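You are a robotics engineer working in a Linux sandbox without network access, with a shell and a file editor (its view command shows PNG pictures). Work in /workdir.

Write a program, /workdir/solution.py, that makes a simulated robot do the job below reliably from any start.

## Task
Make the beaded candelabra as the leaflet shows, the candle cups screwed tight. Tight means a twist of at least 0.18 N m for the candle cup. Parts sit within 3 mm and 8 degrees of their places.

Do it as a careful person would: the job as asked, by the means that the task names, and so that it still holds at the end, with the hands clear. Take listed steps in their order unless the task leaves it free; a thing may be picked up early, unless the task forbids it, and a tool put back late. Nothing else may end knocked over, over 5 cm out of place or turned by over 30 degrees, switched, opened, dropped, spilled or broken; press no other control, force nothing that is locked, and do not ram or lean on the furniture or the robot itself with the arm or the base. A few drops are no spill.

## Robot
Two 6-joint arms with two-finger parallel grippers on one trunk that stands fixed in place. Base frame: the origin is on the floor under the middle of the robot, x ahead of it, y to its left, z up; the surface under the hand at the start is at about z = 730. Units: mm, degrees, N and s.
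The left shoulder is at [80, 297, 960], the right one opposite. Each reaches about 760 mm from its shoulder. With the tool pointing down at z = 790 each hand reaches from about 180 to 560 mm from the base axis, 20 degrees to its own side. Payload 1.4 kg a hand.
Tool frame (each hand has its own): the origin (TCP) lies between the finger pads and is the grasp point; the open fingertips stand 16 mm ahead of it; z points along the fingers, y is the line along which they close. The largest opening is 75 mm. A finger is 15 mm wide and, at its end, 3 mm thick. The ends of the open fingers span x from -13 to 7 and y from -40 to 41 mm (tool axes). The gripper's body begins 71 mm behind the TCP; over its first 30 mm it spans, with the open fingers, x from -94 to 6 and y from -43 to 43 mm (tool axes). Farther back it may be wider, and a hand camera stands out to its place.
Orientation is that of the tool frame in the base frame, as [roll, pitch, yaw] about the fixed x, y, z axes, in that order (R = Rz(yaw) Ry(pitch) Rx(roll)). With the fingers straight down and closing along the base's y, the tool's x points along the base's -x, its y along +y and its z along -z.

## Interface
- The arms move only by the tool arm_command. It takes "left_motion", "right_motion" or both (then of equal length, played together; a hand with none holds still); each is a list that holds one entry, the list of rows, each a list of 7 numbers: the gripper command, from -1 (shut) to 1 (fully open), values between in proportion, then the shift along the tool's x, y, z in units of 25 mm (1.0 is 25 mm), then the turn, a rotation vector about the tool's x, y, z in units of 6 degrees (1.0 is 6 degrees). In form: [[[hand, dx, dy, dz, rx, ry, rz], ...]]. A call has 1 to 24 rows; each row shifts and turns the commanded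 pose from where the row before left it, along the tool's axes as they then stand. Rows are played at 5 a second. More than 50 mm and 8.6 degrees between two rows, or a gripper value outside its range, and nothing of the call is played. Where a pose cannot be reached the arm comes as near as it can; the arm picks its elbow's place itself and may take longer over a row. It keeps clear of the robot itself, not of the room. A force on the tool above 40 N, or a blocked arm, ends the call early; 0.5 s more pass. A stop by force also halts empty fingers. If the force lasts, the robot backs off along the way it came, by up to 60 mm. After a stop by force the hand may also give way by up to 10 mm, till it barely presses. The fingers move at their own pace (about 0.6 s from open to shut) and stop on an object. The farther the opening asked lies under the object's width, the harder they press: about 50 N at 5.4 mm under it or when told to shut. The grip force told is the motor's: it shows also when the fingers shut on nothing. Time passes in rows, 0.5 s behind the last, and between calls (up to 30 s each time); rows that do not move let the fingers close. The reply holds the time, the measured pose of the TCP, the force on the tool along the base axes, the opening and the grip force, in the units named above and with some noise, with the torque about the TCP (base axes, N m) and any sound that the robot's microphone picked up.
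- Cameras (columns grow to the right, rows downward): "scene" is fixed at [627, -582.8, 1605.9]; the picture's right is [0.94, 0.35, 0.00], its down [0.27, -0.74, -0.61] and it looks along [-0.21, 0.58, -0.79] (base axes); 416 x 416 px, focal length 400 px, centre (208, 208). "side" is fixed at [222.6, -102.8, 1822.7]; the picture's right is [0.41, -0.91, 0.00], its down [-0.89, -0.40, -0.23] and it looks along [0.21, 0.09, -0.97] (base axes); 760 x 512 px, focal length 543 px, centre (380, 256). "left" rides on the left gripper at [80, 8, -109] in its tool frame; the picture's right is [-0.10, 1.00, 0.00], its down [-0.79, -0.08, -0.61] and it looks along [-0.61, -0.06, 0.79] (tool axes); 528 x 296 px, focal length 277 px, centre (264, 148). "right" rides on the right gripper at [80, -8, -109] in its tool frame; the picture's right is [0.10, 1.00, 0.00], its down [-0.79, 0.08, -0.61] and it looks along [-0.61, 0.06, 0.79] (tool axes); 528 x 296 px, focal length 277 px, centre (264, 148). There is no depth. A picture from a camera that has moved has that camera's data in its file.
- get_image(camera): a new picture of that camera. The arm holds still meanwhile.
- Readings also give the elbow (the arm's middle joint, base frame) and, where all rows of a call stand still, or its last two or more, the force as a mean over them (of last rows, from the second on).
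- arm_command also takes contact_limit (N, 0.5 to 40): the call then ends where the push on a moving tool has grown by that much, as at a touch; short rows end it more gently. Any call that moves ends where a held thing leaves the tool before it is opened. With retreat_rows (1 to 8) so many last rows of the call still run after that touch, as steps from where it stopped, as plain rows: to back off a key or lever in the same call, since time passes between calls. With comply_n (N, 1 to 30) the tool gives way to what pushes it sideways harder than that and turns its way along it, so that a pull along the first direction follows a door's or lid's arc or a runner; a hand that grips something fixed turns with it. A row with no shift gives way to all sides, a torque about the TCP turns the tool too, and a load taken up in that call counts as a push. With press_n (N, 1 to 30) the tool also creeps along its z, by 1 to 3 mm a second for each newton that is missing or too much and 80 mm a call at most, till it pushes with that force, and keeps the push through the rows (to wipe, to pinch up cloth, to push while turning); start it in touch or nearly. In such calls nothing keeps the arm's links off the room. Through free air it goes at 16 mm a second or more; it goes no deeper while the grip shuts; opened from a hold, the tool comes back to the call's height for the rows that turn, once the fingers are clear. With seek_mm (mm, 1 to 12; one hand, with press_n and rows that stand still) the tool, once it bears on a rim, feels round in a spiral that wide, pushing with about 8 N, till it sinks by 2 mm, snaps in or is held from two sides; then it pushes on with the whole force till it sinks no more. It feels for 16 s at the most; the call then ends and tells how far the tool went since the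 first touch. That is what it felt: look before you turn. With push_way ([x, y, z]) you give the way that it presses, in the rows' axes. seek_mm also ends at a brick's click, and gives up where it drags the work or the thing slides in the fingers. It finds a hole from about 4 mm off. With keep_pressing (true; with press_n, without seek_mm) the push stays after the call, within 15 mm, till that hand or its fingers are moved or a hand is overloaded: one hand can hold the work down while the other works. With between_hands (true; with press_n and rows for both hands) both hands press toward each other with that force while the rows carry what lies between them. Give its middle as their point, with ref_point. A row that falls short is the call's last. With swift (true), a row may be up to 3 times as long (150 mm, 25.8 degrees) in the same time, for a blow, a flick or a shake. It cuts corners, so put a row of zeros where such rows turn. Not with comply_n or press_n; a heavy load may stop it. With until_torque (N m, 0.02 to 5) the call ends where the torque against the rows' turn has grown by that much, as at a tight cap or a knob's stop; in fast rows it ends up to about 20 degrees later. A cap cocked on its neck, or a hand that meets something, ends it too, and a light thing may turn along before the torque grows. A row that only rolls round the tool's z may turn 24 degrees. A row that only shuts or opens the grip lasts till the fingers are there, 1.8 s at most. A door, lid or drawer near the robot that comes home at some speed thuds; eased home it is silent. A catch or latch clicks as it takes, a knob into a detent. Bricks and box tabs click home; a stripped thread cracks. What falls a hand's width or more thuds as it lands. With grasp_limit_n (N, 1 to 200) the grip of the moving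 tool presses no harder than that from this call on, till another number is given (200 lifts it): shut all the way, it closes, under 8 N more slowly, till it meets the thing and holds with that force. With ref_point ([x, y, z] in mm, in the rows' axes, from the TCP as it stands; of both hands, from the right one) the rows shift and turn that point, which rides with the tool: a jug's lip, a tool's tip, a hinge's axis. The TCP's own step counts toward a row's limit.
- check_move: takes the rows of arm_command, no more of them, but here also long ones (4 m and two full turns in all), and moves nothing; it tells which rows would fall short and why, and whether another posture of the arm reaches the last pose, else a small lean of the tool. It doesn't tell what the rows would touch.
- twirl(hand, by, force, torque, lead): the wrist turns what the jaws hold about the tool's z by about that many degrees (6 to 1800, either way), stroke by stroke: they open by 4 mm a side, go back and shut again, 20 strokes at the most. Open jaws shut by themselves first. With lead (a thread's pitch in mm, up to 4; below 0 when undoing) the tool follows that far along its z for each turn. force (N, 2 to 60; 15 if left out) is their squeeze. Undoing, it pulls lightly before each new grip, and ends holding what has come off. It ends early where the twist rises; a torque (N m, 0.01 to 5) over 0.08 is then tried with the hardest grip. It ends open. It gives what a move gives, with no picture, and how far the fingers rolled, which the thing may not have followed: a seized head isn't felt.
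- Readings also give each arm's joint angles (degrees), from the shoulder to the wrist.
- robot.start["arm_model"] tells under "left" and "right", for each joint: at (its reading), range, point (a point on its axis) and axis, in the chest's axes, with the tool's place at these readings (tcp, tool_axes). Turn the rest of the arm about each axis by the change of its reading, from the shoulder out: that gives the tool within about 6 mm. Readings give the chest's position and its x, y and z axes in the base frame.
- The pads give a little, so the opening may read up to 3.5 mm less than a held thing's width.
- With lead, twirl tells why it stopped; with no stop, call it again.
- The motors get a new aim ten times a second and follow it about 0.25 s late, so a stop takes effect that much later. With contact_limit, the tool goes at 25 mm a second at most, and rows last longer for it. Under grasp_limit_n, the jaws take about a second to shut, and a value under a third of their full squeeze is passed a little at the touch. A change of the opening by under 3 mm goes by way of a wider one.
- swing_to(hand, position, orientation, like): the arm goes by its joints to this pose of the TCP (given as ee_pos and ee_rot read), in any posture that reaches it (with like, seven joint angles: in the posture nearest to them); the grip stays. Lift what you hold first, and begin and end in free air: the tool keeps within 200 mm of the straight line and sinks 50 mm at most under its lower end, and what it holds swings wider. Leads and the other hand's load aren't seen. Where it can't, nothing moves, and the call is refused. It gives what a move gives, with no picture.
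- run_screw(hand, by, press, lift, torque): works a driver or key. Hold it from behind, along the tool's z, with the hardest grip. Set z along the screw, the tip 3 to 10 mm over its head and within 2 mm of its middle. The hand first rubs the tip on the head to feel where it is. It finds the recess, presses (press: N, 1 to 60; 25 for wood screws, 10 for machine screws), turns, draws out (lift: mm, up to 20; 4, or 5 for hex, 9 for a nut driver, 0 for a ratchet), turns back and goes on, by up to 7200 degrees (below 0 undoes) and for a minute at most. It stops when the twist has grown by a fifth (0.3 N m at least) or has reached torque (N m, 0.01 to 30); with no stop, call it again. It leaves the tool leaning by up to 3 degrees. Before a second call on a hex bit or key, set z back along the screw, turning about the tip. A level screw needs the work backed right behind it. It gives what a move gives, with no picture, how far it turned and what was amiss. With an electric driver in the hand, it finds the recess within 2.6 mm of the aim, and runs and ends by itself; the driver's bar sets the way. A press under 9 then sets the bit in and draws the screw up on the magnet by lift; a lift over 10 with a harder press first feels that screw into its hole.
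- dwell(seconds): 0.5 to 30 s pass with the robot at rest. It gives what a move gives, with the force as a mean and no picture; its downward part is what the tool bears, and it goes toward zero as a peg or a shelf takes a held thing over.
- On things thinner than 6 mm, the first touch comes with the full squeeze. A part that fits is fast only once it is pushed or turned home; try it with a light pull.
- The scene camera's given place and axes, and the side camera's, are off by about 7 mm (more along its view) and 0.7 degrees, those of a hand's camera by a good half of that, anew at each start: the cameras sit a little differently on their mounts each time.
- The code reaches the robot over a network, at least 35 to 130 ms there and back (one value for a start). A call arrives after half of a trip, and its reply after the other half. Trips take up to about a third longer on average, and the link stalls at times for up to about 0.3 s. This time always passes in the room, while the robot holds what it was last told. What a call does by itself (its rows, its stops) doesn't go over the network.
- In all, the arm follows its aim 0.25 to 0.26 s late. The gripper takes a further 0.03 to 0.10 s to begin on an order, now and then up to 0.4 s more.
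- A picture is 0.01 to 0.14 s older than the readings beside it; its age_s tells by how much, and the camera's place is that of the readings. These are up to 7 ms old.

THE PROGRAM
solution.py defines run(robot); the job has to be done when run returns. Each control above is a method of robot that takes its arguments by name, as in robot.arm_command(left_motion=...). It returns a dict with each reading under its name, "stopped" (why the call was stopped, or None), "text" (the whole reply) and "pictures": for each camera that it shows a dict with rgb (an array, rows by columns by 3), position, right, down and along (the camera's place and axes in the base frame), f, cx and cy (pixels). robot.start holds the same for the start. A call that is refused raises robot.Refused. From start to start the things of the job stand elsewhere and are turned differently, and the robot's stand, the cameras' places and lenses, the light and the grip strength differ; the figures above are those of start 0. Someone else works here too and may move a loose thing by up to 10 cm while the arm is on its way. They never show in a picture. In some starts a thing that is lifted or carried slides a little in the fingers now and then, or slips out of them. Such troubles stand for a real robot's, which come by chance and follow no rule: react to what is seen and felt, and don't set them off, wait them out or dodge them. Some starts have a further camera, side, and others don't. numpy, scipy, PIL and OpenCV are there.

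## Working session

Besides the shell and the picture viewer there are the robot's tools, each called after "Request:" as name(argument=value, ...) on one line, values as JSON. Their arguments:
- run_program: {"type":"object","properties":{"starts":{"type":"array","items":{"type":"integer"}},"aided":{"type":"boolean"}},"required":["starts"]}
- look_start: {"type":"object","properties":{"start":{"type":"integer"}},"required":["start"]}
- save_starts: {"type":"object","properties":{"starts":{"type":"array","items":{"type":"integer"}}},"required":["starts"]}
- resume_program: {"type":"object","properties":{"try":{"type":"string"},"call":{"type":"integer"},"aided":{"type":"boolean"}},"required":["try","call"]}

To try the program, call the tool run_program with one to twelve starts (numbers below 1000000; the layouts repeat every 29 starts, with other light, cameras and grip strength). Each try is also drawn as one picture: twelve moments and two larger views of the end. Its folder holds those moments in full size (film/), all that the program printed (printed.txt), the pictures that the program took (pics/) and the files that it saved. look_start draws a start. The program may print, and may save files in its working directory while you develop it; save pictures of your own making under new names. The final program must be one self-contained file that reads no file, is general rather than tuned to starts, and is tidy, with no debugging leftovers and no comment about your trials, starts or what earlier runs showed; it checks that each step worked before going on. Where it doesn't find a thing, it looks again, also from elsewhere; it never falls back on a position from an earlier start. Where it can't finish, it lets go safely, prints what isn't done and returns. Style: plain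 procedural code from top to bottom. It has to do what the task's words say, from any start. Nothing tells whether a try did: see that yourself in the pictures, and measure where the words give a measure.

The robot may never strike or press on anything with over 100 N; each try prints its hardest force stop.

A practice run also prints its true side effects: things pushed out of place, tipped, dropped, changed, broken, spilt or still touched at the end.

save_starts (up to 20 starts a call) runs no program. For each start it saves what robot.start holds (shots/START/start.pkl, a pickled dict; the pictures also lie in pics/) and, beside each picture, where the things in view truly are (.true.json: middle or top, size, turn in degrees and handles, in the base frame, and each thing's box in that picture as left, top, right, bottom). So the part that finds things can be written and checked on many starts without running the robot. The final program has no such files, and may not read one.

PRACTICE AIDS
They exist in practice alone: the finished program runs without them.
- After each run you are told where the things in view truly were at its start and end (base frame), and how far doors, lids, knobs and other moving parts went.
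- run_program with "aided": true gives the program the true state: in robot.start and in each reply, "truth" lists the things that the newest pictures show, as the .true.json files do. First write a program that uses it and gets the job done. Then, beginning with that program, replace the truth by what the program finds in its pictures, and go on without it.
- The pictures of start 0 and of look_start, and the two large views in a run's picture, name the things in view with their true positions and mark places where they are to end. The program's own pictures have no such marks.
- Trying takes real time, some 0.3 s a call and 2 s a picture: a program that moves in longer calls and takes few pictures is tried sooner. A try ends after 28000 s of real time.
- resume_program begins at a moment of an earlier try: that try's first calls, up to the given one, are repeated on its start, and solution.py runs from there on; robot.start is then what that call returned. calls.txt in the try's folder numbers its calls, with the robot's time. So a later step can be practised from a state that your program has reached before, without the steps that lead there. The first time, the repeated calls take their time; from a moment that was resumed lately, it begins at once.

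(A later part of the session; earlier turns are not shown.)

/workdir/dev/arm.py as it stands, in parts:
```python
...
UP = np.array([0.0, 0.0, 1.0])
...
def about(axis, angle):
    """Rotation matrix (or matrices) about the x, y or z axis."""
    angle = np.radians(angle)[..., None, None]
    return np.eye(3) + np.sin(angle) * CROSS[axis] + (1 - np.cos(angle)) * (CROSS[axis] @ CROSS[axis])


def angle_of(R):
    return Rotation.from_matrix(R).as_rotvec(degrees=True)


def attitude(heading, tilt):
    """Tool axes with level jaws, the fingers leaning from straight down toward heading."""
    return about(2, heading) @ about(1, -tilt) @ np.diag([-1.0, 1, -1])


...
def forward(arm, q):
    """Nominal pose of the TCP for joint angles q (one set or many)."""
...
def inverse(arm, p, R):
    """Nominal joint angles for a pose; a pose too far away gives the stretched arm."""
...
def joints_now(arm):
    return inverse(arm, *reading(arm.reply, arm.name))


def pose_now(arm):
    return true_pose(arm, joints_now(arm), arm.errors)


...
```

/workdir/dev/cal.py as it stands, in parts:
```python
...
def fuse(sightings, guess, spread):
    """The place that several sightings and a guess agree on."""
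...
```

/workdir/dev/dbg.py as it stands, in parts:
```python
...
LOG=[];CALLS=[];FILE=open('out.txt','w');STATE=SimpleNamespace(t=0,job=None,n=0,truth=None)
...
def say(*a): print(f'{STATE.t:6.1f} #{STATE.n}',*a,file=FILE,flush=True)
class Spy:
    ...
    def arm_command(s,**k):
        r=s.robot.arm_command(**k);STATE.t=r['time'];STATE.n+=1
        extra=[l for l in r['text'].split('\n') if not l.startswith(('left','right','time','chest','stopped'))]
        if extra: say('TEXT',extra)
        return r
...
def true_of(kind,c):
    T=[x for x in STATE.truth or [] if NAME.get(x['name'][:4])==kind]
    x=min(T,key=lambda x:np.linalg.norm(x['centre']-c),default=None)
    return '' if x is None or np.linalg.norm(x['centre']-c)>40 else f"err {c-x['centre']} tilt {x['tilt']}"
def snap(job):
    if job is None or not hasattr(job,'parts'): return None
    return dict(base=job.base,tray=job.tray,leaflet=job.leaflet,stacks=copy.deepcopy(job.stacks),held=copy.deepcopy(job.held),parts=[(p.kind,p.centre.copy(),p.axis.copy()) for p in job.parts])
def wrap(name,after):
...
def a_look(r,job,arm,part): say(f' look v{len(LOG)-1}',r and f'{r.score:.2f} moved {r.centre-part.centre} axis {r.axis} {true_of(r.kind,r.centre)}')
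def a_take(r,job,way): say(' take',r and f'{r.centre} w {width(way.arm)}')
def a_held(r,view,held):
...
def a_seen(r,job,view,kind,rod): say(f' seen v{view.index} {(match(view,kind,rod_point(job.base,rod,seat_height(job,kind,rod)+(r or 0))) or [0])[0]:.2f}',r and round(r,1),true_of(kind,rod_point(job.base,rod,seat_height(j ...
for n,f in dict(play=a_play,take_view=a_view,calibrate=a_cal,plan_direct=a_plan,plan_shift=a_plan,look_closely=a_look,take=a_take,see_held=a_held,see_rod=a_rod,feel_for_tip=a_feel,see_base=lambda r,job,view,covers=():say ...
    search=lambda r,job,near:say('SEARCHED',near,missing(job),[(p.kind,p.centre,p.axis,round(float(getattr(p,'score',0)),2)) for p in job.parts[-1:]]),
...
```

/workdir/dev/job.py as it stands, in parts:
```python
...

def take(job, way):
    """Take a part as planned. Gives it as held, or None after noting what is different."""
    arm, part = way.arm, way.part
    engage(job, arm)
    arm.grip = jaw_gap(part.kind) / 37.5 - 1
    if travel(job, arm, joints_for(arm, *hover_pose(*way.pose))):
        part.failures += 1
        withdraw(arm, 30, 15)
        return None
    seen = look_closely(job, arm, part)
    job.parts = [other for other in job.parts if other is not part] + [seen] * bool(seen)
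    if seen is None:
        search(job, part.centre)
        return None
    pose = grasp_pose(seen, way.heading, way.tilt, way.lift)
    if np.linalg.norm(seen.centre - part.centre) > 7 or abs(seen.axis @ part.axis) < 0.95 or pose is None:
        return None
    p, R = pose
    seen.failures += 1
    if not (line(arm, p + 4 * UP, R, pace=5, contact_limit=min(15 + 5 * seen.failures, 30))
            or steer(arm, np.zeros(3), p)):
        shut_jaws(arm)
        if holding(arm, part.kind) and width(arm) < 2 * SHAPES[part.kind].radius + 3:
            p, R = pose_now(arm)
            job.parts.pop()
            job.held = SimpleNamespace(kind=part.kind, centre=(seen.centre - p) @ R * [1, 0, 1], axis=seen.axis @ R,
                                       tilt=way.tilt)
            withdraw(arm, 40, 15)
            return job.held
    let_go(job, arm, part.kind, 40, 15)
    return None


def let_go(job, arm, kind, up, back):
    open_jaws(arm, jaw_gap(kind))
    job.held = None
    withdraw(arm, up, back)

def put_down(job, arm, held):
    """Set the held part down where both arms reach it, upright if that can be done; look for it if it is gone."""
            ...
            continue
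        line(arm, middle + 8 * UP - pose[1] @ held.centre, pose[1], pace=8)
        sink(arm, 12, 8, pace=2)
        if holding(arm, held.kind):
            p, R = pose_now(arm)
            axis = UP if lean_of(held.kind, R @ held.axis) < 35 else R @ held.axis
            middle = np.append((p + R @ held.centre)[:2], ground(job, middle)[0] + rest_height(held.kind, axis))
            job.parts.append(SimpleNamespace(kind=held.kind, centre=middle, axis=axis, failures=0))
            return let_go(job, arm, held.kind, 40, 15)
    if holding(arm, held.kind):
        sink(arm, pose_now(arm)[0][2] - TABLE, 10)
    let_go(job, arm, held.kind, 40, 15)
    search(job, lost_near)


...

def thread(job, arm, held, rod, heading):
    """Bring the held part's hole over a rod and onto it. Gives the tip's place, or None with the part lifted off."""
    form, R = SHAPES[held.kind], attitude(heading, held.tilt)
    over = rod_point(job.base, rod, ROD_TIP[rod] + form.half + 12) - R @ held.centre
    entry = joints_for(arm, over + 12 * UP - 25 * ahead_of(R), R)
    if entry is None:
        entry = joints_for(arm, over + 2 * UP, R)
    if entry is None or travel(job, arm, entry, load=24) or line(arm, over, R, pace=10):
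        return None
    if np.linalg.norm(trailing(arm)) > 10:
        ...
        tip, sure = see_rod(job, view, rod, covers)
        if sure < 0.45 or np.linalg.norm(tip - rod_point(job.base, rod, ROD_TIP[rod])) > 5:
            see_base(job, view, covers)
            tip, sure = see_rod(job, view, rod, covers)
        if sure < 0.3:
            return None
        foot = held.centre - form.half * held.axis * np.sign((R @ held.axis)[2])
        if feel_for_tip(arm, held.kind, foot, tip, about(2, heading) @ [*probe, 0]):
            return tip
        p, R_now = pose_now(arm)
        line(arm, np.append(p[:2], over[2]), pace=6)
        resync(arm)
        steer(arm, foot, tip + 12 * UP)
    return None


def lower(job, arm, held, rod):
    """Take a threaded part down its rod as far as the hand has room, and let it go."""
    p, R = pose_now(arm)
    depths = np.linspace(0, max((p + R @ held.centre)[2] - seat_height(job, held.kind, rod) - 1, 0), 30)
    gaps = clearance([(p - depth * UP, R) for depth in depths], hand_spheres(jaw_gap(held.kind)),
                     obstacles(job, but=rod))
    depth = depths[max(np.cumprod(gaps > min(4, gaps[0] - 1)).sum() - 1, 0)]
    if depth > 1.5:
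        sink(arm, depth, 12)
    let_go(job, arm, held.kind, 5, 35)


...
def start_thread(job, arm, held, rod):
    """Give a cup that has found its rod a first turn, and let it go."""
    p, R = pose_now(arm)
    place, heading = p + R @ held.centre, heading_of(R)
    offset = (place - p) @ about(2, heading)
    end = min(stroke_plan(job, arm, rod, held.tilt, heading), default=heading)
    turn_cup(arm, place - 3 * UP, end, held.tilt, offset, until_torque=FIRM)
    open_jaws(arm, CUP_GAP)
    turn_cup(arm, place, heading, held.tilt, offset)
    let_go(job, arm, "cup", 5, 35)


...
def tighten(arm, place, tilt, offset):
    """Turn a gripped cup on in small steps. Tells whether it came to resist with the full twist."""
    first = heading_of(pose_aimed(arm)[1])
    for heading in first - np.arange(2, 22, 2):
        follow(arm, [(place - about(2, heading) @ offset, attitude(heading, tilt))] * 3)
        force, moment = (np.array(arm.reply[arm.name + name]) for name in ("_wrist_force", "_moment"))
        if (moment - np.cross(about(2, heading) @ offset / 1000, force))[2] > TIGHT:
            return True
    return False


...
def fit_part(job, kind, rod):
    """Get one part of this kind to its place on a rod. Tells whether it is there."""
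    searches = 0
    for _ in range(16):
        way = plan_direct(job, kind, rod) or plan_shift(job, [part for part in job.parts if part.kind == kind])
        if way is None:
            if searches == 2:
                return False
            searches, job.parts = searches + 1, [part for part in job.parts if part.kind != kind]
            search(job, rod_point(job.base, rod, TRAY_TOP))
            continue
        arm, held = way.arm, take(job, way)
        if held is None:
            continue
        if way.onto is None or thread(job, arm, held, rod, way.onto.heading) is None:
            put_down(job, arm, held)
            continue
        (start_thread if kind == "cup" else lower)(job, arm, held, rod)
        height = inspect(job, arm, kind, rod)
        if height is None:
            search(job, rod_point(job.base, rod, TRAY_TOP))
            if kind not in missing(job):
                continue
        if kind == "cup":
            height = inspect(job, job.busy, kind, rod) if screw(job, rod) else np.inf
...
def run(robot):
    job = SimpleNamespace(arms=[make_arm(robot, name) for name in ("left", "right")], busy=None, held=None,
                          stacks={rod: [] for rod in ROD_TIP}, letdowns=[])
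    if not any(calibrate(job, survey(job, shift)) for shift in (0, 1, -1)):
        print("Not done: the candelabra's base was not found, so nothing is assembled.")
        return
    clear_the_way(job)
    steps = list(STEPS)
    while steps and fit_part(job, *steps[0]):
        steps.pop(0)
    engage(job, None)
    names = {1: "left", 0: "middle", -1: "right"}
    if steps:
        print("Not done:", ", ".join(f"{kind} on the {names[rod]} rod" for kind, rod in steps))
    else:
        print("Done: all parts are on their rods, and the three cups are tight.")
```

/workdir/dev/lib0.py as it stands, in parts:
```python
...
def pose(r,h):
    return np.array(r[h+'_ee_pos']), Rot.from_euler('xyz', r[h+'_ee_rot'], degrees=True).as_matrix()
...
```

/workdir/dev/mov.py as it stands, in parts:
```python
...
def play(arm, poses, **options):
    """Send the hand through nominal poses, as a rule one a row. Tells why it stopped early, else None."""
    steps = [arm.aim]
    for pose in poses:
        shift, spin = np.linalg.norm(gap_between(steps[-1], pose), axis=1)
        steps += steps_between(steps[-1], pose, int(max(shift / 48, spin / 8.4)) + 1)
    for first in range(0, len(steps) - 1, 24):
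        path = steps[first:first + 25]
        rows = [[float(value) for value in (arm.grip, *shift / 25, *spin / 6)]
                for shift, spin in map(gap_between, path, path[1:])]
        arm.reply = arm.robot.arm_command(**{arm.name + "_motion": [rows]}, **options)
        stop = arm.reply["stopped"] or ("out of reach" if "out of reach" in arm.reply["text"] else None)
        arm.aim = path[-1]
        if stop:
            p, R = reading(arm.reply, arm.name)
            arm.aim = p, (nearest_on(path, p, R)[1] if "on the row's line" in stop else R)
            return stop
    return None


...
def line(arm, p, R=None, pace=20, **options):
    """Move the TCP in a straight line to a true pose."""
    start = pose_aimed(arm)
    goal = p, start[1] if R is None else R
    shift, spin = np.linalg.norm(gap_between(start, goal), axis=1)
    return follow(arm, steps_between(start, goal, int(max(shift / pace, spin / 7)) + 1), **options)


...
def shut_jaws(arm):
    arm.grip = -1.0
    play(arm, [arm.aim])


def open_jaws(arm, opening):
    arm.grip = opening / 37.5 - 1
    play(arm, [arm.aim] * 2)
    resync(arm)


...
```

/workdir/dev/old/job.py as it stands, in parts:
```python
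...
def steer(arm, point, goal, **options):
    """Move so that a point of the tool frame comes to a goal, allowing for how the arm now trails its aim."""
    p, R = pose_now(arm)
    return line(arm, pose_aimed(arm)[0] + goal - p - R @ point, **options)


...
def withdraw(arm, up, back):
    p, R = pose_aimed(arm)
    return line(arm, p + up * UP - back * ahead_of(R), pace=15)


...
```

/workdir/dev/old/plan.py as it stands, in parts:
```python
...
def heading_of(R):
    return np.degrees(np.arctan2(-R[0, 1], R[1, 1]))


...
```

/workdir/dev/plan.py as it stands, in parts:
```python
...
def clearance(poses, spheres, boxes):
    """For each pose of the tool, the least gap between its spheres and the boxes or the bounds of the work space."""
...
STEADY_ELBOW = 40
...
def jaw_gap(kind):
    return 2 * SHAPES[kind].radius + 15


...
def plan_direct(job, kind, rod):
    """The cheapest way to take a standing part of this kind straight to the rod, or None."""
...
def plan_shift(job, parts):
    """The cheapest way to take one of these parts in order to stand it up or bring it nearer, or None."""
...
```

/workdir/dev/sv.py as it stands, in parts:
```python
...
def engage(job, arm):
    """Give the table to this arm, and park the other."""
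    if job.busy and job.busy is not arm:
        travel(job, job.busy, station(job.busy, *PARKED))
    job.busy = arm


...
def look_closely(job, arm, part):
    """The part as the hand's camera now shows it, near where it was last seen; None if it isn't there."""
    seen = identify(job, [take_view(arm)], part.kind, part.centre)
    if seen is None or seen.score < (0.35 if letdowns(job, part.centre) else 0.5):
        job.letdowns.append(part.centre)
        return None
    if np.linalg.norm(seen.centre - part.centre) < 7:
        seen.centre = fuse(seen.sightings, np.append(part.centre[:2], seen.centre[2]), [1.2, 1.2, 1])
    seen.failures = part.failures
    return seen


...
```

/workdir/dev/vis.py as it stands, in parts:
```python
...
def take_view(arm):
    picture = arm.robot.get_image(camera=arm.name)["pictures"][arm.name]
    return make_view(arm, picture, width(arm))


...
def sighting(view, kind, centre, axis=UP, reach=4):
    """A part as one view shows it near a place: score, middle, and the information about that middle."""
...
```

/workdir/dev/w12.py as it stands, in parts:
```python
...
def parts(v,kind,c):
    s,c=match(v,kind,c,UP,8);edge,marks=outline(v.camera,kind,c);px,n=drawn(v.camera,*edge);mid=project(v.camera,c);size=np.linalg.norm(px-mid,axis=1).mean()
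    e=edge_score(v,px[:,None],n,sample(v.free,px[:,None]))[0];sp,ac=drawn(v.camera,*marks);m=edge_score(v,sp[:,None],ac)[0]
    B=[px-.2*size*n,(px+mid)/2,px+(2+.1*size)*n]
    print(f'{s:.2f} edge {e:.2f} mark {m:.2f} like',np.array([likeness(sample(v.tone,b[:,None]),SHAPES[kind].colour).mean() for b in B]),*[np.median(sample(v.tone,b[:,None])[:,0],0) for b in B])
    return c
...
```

View /workdir/pics/a.png

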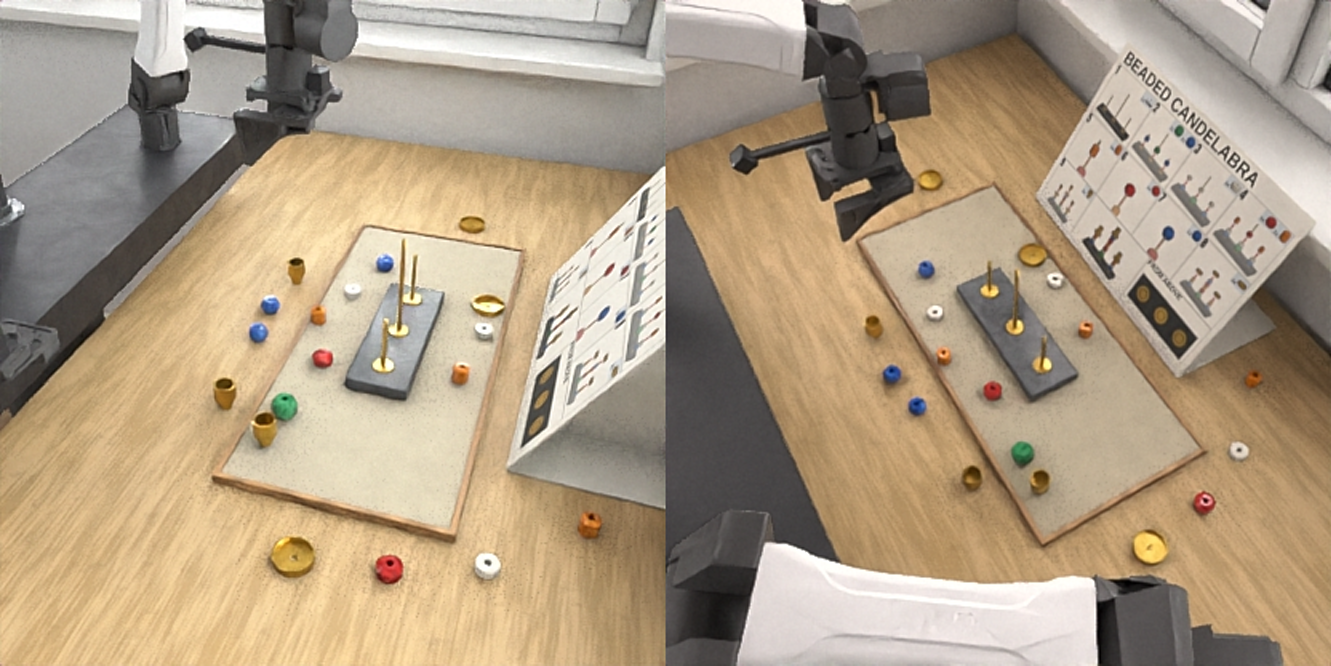

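```bash
cd /workdir && mkdir -p dev/old/v14 && cp dev/{arm,mov,vis,cal,plan,sv,job,dbg}.py dev/old/v14/ && cat > dev/rp.py <<'E'
def rp(name,*pairs):
    f=f'/workdir/dev/{name}.py';s=open(f).read()
    for a,b in zip(pairs[::2],pairs[1::2]):
        assert s.count(a)==1,(name,s.count(a),a)
        s=s.replace(a,b)
    open(f,'w').write(s)
E
cd dev && python3 - <<'E'
from rp import rp
rp('arm','(20, 170)','(20, 156)')
rp('mov','''        p, R = forward(arm, np.linspace(start, q, count + 1))
        spins = angle_of(np.swapaxes(R[:-1], 1, 2) @ R[1:])
        if np.linalg.norm(np.diff(p, axis=0), axis=1).max() < 40 and np.linalg.norm(spins, axis=1).max() < 8:
''','''        p, R = forward(arm, np.linspace(start, q, count + 1))
        shift = np.linalg.norm(np.diff(p, axis=0), axis=1).max()
        spin = np.linalg.norm(angle_of(np.swapaxes(R[:-1], 1, 2) @ R[1:]), axis=1).max()
        if shift < 40 and spin < 8 and abs(q[2] - start[2]) / count < 0.15 * min(q[2], start[2]):
''')
rp('plan','''[(80, 0, -109, 15), (60, 0, -107, 12), (40, 0, -105, 12), (20, 0, -103, 12), (1.5, 0, 10, load)]
''','''[(87, 7, -119, 14), (87, -7, -119, 14), (1.5, 0, 10, load)] + [(x, 0, -122, 10) for x in (15, 38, 60)]
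''',
'''    height = max(tips + 1.5, 80 * s - 109 * c + 16) + lift''','''    height = max(tips + 1.5, 87 * s - 119 * c + 16) + lift''',
'''    offset = attitude(0, tilt) @ [1.5, 0, np.clip((height - 1.5 * s) / c, 7, 14)]
''','''    depth = np.clip((height - 1.5 * s) / c, 7, 12.5)
    lower_edge = np.clip(max(height - 1.5 * s - depth * c, 0) / s, -3, 3)
    offset = attitude(0, tilt) @ [1.5 + lower_edge, 0, depth]
''',
'''def effort(tilt, swerve, gap):
    """A cost for a way of holding the tool: steep or flat, turned aside, or close to other things."""
    return abs(tilt - 35) / 12 + (swerve / 40) ** 2 + max(12 - gap, 0) ** 2 / 25 + 30 * (gap < 0.5)
''','''def effort(job, pose, tilt, swerve, gap):
    """A cost for a way of holding the tool: steep or flat, turned aside, close to other things, or tried in vain."""
    failed = sum(np.linalg.norm(pose[0] - p) < 20 and np.abs(pose[1] - R).max() < 0.15 for p, R in job.failed_poses)
    return abs(tilt - 35) / 12 + (swerve / 40) ** 2 + max(12 - gap, 0) ** 2 / 25 + 30 * (gap < 0.5) + 2 * failed
''',
'''        way.cost = effort(tilt, (way.heading - radial + 180) % 360 - 180, gap) + way.lift / 2
''','''        strain = max(tilt - 47, 0) ** 2 / 15 + max(STEADY_ELBOW - inverse(arm, *way.pose)[2], 0) / 4
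        way.cost = effort(job, way.pose, tilt, (way.heading - radial + 180) % 360 - 180, gap) + strain + way.lift / 2
''',
'''            ways.append(SimpleNamespace(heading=radial + swerve, poses=poses,
                                        cost=effort(tilt, swerve, clearance(poses, spheres, boxes).min() + 2)))
''','''            cost = effort(job, poses[0], tilt, swerve, clearance(poses, spheres, boxes).min() + 2)
            ways.append(SimpleNamespace(heading=radial + swerve, poses=poses, cost=cost))
''',
'''                    way.onto = onto
                    way.cost += onto.cost + 0.5 * (arm is not job.busy) - rod * part.centre[1] / 100 + 5 * part.failures
                    plans.append(way)
    return min(plans, key=lambda way: way.cost, default=None)
''','''                    way.onto, way.cost = onto, way.cost + 2 * part.failures
                    plans.append((way.cost + onto.cost + 0.5 * (arm is not job.busy) - rod * part.centre[1] / 100, way))
    return min(plans, key=lambda plan: plan[0], default=(0, None))[1]
''',
'''                way.cost += 5 * part.failures + min(''','''                way.cost += 2 * part.failures + min(''',
'''def hemmed_in(job, part):''','''def plan_take(job, kind, rod):
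    """How to take the next part for a rod: straight there, unless it is much safer to bring it nearer first."""
    direct = plan_direct(job, kind, rod)
    if direct is None:
        return plan_shift(job, [part for part in job.parts if part.kind == kind])
    shift = plan_shift(job, [direct.part]) if direct.cost > 5 and direct.part.centre[0] > NEAR_ZONE[1] + 20 else None
    return shift if shift and shift.cost + 4 < direct.cost else direct


def hemmed_in(job, part):''',
'''for x in range(310, 480, 20) for y''','''for x in range(*NEAR_ZONE, 20) for y''',
'''STEADY_ELBOW = 40
''','''STEADY_ELBOW = 40
NEAR_ZONE = (310, 480)
''')
rp('job','''plan_direct(job, kind, rod) or plan_shift(job, [part for part in job.parts if part.kind == kind])''','plan_take(job, kind, rod)',
'letdowns=[])','letdowns=[], failed_poses=[])',
'PROBES = [(0, 0), (0, 0), (-2.5, 0), (2.5, 0), (0, 1.8), (0, -1.8), (-4.5, 0), (4.5, 0)]','PROBES = [(0, 0), (-1, 0), (-3.5, 0), (2.5, 0), (-1, 1.8), (-5, 0), (-1, -1.8), (4.5, 0)]')
rp('t4',"busy=None,","busy=None,failed_poses=[],","plan_direct(job,kind,rod) or plan_shift(job,[p for p in job.parts if p.kind==kind])","plan_take(job,kind,rod)","if w.cost>6 or w.lift","if w.cost>4 or w.lift")
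rp('mk',"letdowns=[],","letdowns=[],failed_poses=[],")
E
cd /workdir && time python3 dev/t4.py
```

```text
0 (530, 45) 6s dish32^0/6[102.  14. 744.]
1 (530, -55) 6s blue38^0/6[-148.  235.  743.]
2 (530, -55) 6s 
3 (530, -5) 8s HEMMED red [  82. -308.  740.] (38, 8, 8) HEMMED orange [ 264. -194.  742.] None NONE orange [array([ 264., -194.,  742.])] dish32^0/6[ -14. -320.  735.]
4 (530, -55) 6s 
5 (530, -55) 6s white50^0/7[213. 265. 736.]
6 (530, 45) 7s HEMMED dish [224. 253. 735.] (50, 0, 7) red38^0/4[-148. -207.  742.] [shift cup t43^0 1 [119. -80. 757.]]
7 (530, -55) 6s green32^0/4[  23. -320.  743.]
8 (530, -55) 6s 
9 (530, 45) 7s [shift cup t32^0 0 [  87. -112.  757.]]
10 (530, -5) 6s 
11 (530, 45) 6s [shift cup t32^0 0 [  78. -178.  757.]]
12 (530, 45) 6s green38^0/6[115. -21. 752.]
13 (530, 45) 7s [shift cup t43^0 1 [116. -66. 757.]]
14 (530, -55) 5s 
15 (530, 95) 7s green43^0/7[  59. -316.  746.] [shift cup t53^0 4 [ 196. -247.  748.]]
16 (530, 45) 8s HEMMED orange [235. 257. 742.] (53, 8, 14) blue43^0/6[113. -11. 749.] [shift cup t32^0 0 [  46. -343.  748.]]
17 (580, -5) 5s HEMMED cup [ 96. -36. 757.] (47, 0, 1)
18 (530, 45) 5s 
19 (530, 95) 5s cup56^0/14[ -39. -358.  748.]
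20 (530, -55) 5s red38^0/6[-148.   23.  740.]
21 (580, -5) 6s HEMMED blue [107. -27. 749.] (47, 2, 7) HEMMED green [ 111. -317.  743.] (38, 8, 8) white47^0/5[ 88.  29. 745.]
22 (530, 95) 5s blue43^0/5[ 73. -21. 749.]
23 (530, -55) 5s blue32^0/5[  36. -319.  740.]
24 (530, 45) 6s [shift cup t47^0 1 [ 192. -274.  748.]]
25 (530, 45) 5s 
26 (580, 145) 4s 
27 (530, -5) 5s blue38^0/4[-102. -278.  749.]
28 (530, -5) 6s red43^0/4[107.  -4. 749.]
real	1m32.207s
user	2m48.731s
sys	0m0.120s
```

```bash
cd /workdir/dev && python3 - <<'E'
from rp import rp
rp('mov','''        arm.reply = arm.robot.arm_command(**{arm.name + "_motion": [rows]}, **options)
''','''        try:
            arm.reply = arm.robot.arm_command(**{arm.name + "_motion": [rows]}, **options)
        except arm.robot.Refused as refusal:
            return f"refused: {refusal}"
''')
rp('plan','''    shift = plan_shift(job, [direct.part]) if direct.cost > 5 and direct.part.centre[0] > NEAR_ZONE[1] + 20 else None
''','''    remote = np.linalg.norm(SPOTS - direct.part.centre * [1, 1, 0], axis=1).min() > 40
    shift = plan_shift(job, [direct.part]) if remote and direct.cost > 4 else None
''',
'''NEAR_ZONE = (310, 480)
''','''# Places that both hands reach well.
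SPOTS = np.array([[x, y, 0.0] for x in range(310, 480, 20) for y in range(-200, 201, 25)])
''',
'''    spots = [np.array([x, y, 0.0]) for x in range(*NEAR_ZONE, 20) for y in range(-200, 201, 25)]
    spots = [spot for spot in spots if''','''    spots = [spot for spot in SPOTS if''')
rp('sv','''    if np.linalg.norm(seen.centre - part.centre) < 7:
        seen.centre = fuse(seen.sightings, np.append(part.centre[:2], seen.centre[2]), [1.2, 1.2, 1])
    seen.failures = part.failures
''','''    guess = np.append(part.centre[:2], seen.centre[2])
    spread = 3 if np.linalg.norm(seen.centre - guess) < 12 else 50
    seen.centre, seen.failures = fuse(seen.sightings, guess, [spread, spread, 2]), part.failures
''')
rp('job','''def take(job, way):
    """Take a part as planned. Gives it as held, or None after noting what is different."""
    arm, part = way.arm, way.part
    engage(job, arm)
''','''def close_in(arm, part, p, R):
    """Bring the open jaws to their pose round a part, corrected by a last look. Tells whether they got there."""
    if line(arm, p + 4 * UP, R, pace=5, contact_limit=min(15 + 5 * part.failures, 30)):
        return False
    again = sighting(take_view(arm), part.kind, part.centre, part.axis, reach=6)
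    if again and again.score > 0.5:
        centre = fuse(part.sightings + [again], part.centre, [4, 4, 2])
        p, part.centre = p + centre - part.centre, centre
    for _ in range(2):
        steer(arm, np.zeros(3), p)
        if np.hypot(*(pose_now(arm)[0] - p)[:2]) < 1.5:
            break
    return np.linalg.norm(pose_now(arm)[0] - p) < 6


def take(job, way):
    """Take a part as planned. Gives it as held, or None after noting what is different."""
    arm, part = way.arm, way.part
    engage(job, arm)
    job.failed_poses.append(way.pose)
''',
'''    p, R = pose
    seen.failures += 1
    if not (line(arm, p + 4 * UP, R, pace=5, contact_limit=min(15 + 5 * seen.failures, 30))
            or steer(arm, np.zeros(3), p)):
        shut_jaws(arm)
''','''    seen.failures += 1
    if close_in(arm, seen, *pose):
        shut_jaws(arm)
''',
'''            job.parts.pop()
            job.held = SimpleNamespace(kind=part.kind, centre=(seen.centre - p) @ R * [1, 0, 1], axis=seen.axis @ R,
                                       tilt=way.tilt)
            withdraw(arm, 40, 15)
            return job.held
    let_go(job, arm, part.kind, 40, 15)
    return None


def let_go(job, arm, kind, up, back):
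    open_jaws(arm, jaw_gap(kind))
    job.held = None
''','''            job.parts.pop()
            job.failed_poses.pop()
            withdraw(arm, 40, 15)
            return SimpleNamespace(kind=part.kind, centre=(seen.centre - p) @ R * [1, 0, 1], axis=seen.axis @ R,
                                   tilt=way.tilt)
    let_go(arm, part.kind, 40, 15)
    return None


def let_go(arm, kind, up, back):
    open_jaws(arm, jaw_gap(kind))
''',
'return let_go(job, arm, held.kind, 40, 15)','return let_go(arm, held.kind, 40, 15)',
'    let_go(job, arm, held.kind, 40, 15)\n    search','    let_go(arm, held.kind, 40, 15)\n    search',
'let_go(job, arm, held.kind, 5, 35)','let_go(arm, held.kind, 5, 35)',
'let_go(job, arm, "cup", 5, 35)','let_go(arm, "cup", 5, 35)',
'''    searches = 0
''','''    searches, job.failed_poses = 0, []
''',
'''        if way.onto is None or thread(job, arm, held, rod, way.onto.heading) is None:
            put_down(job, arm, held)
''','''        if way.onto is None or not thread(job, arm, held, rod, way.onto.heading):
            job.failed_poses += way.onto.poses[:1] if way.onto else []
            put_down(job, arm, held)
''',
' busy=None, held=None,',' busy=None,')
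s=open('job.py').read()
a=s.index('def thread(');b=s.index('def lower(')
t=s[a:b].replace('return None','return False').replace('return tip','return True').replace("Gives the tip's place, or None with the part lifted off.","Tells whether it is on; if not, it is lifted off.").replace('''        p, R_now = pose_now(arm)
        line(arm, np.append(p[:2], over[2]), pace=6)''','''        line(arm, np.append(pose_now(arm)[0][:2], over[2]), pace=6)''')
open('job.py','w').write(s[:a]+t+s[b:])
rp('dbg','held=copy.deepcopy(job.held),','',"take=a_take,","take=a_take,close_in=a_close,",
"def a_take(","""def a_close(r,arm,part,p,R): say(f' close v{len(LOG)-1} {r}',(pose_now(arm)[0]-p)@about(2,heading_of(R)),true_of(part.kind,part.centre),f'elbow {joints_now(arm)[2]:.0f}')
def a_take(""")
E
grep -n "job.held\|let_go" job.py plan.py sv.py | head -20; cd ..; sed -n 1,40p dev/w20.py | cut -c1-260
```

```text
job.py:52:    let_go(arm, part.kind, 40, 15)
job.py:56:def let_go(arm, kind, up, back):
job.py:87:            return let_go(arm, held.kind, 40, 15)
job.py:90:    let_go(arm, held.kind, 40, 15)
job.py:157:    let_go(arm, held.kind, 5, 35)
job.py:199:    let_go(arm, "cup", 5, 35)
from lg import *
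import glob
from multiprocessing import Pool
def one(run):
    L=load(run);out=[]
    for i,x in enumerate(L['views']):
        if not x['who'].startswith('look_closely'): continue
        v=view_of(L,i);p,R=v.tool;T=[t for t in x['truth'] or [] if t['tilt']<5]
        t=min(T,key=lambda t:np.linalg.norm(t['centre']-(p-52*UP+20*ahead_of(R))),default=None)
        if t is None: continue
        kind=NAME[t['name'][:4]];c=np.array(t['centre'],float)
        s=sighting(v,kind,c,reach=5)
        if s is None or s.score<.5: continue
        s=sighting(v,kind,s.centre,reach=1);ray=(c-v.camera[0]);d=np.linalg.norm(ray);ray/=d
        A=about(2,heading_of(R));tilt=np.degrees(np.arccos(-R[2,2]))
        rest=np.append(c[:2],ground(v.job,c)[0]+SHAPES[kind].half)
        out.append((kind,tilt,v.q[2],(s.centre-c)@ray,(fuse([s],rest,[50,50,.5])-c)@A[:,0],(fuse([s],rest,[50,50,2])-c)@A[:,0],(s.centre-c)@A[:,1],(s.centre-c)[2],d,run[9:],i))
    return out
R=sum(Pool(2).map(one,[f.split('/')[-1] for f in sorted(glob.glob('runs/014_*'))]),[])
pickle.dump(R,open('/tmp/w20.pkl','wb'))
for k in SHAPES:
    X=np.array([r[1:9] for r in R if r[0]==k and r[1]<45])
    if len(X): print(k,len(X),'ray, ahead(z .5), ahead(z 2), side, z: mean',X[:,2:7].mean(0),'sd',X[:,2:7].std(0))
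for r in R:
    if r[1]>=45: print(r[0],np.array(r[1:9]),r[9:])
```

```bash
cd /workdir && python3 dev/mk.py && (python3 -m pyflakes solution.py || true) && awk 'length>120{print FILENAME": "FNR": "length}' solution.py; python3 dev/mk.py dbg && python3 - <<'E'
import ast,builtins,re
s=open('/workdir/solution.py').read();t=ast.parse(s)
names={n.id for n in ast.walk(t) if isinstance(n,ast.Name) and isinstance(n.ctx,ast.Store)}|{n.name for n in ast.walk(t) if isinstance(n,(ast.FunctionDef,ast.ClassDef))}|{a.arg for n in ast.walk(t) if isinstance(n,ast.arguments) for a in n.args+n.kwonlyargs+[x for x in (n.vararg,n.kwarg) if x]}|{(a.asname or a.name) for n in ast.walk(t) if isinstance(n,(ast.Import,ast.ImportFrom)) for a in n.names}
print({n.id for n in ast.walk(t) if isinstance(n,ast.Name)}-names-set(dir(builtins)))
E
```

```text
1698 lines
solution.py: 866: 123
solution.py: 1114: 123
1770 lines
{'refusal'}
python3.13: No module named pyflakes
```

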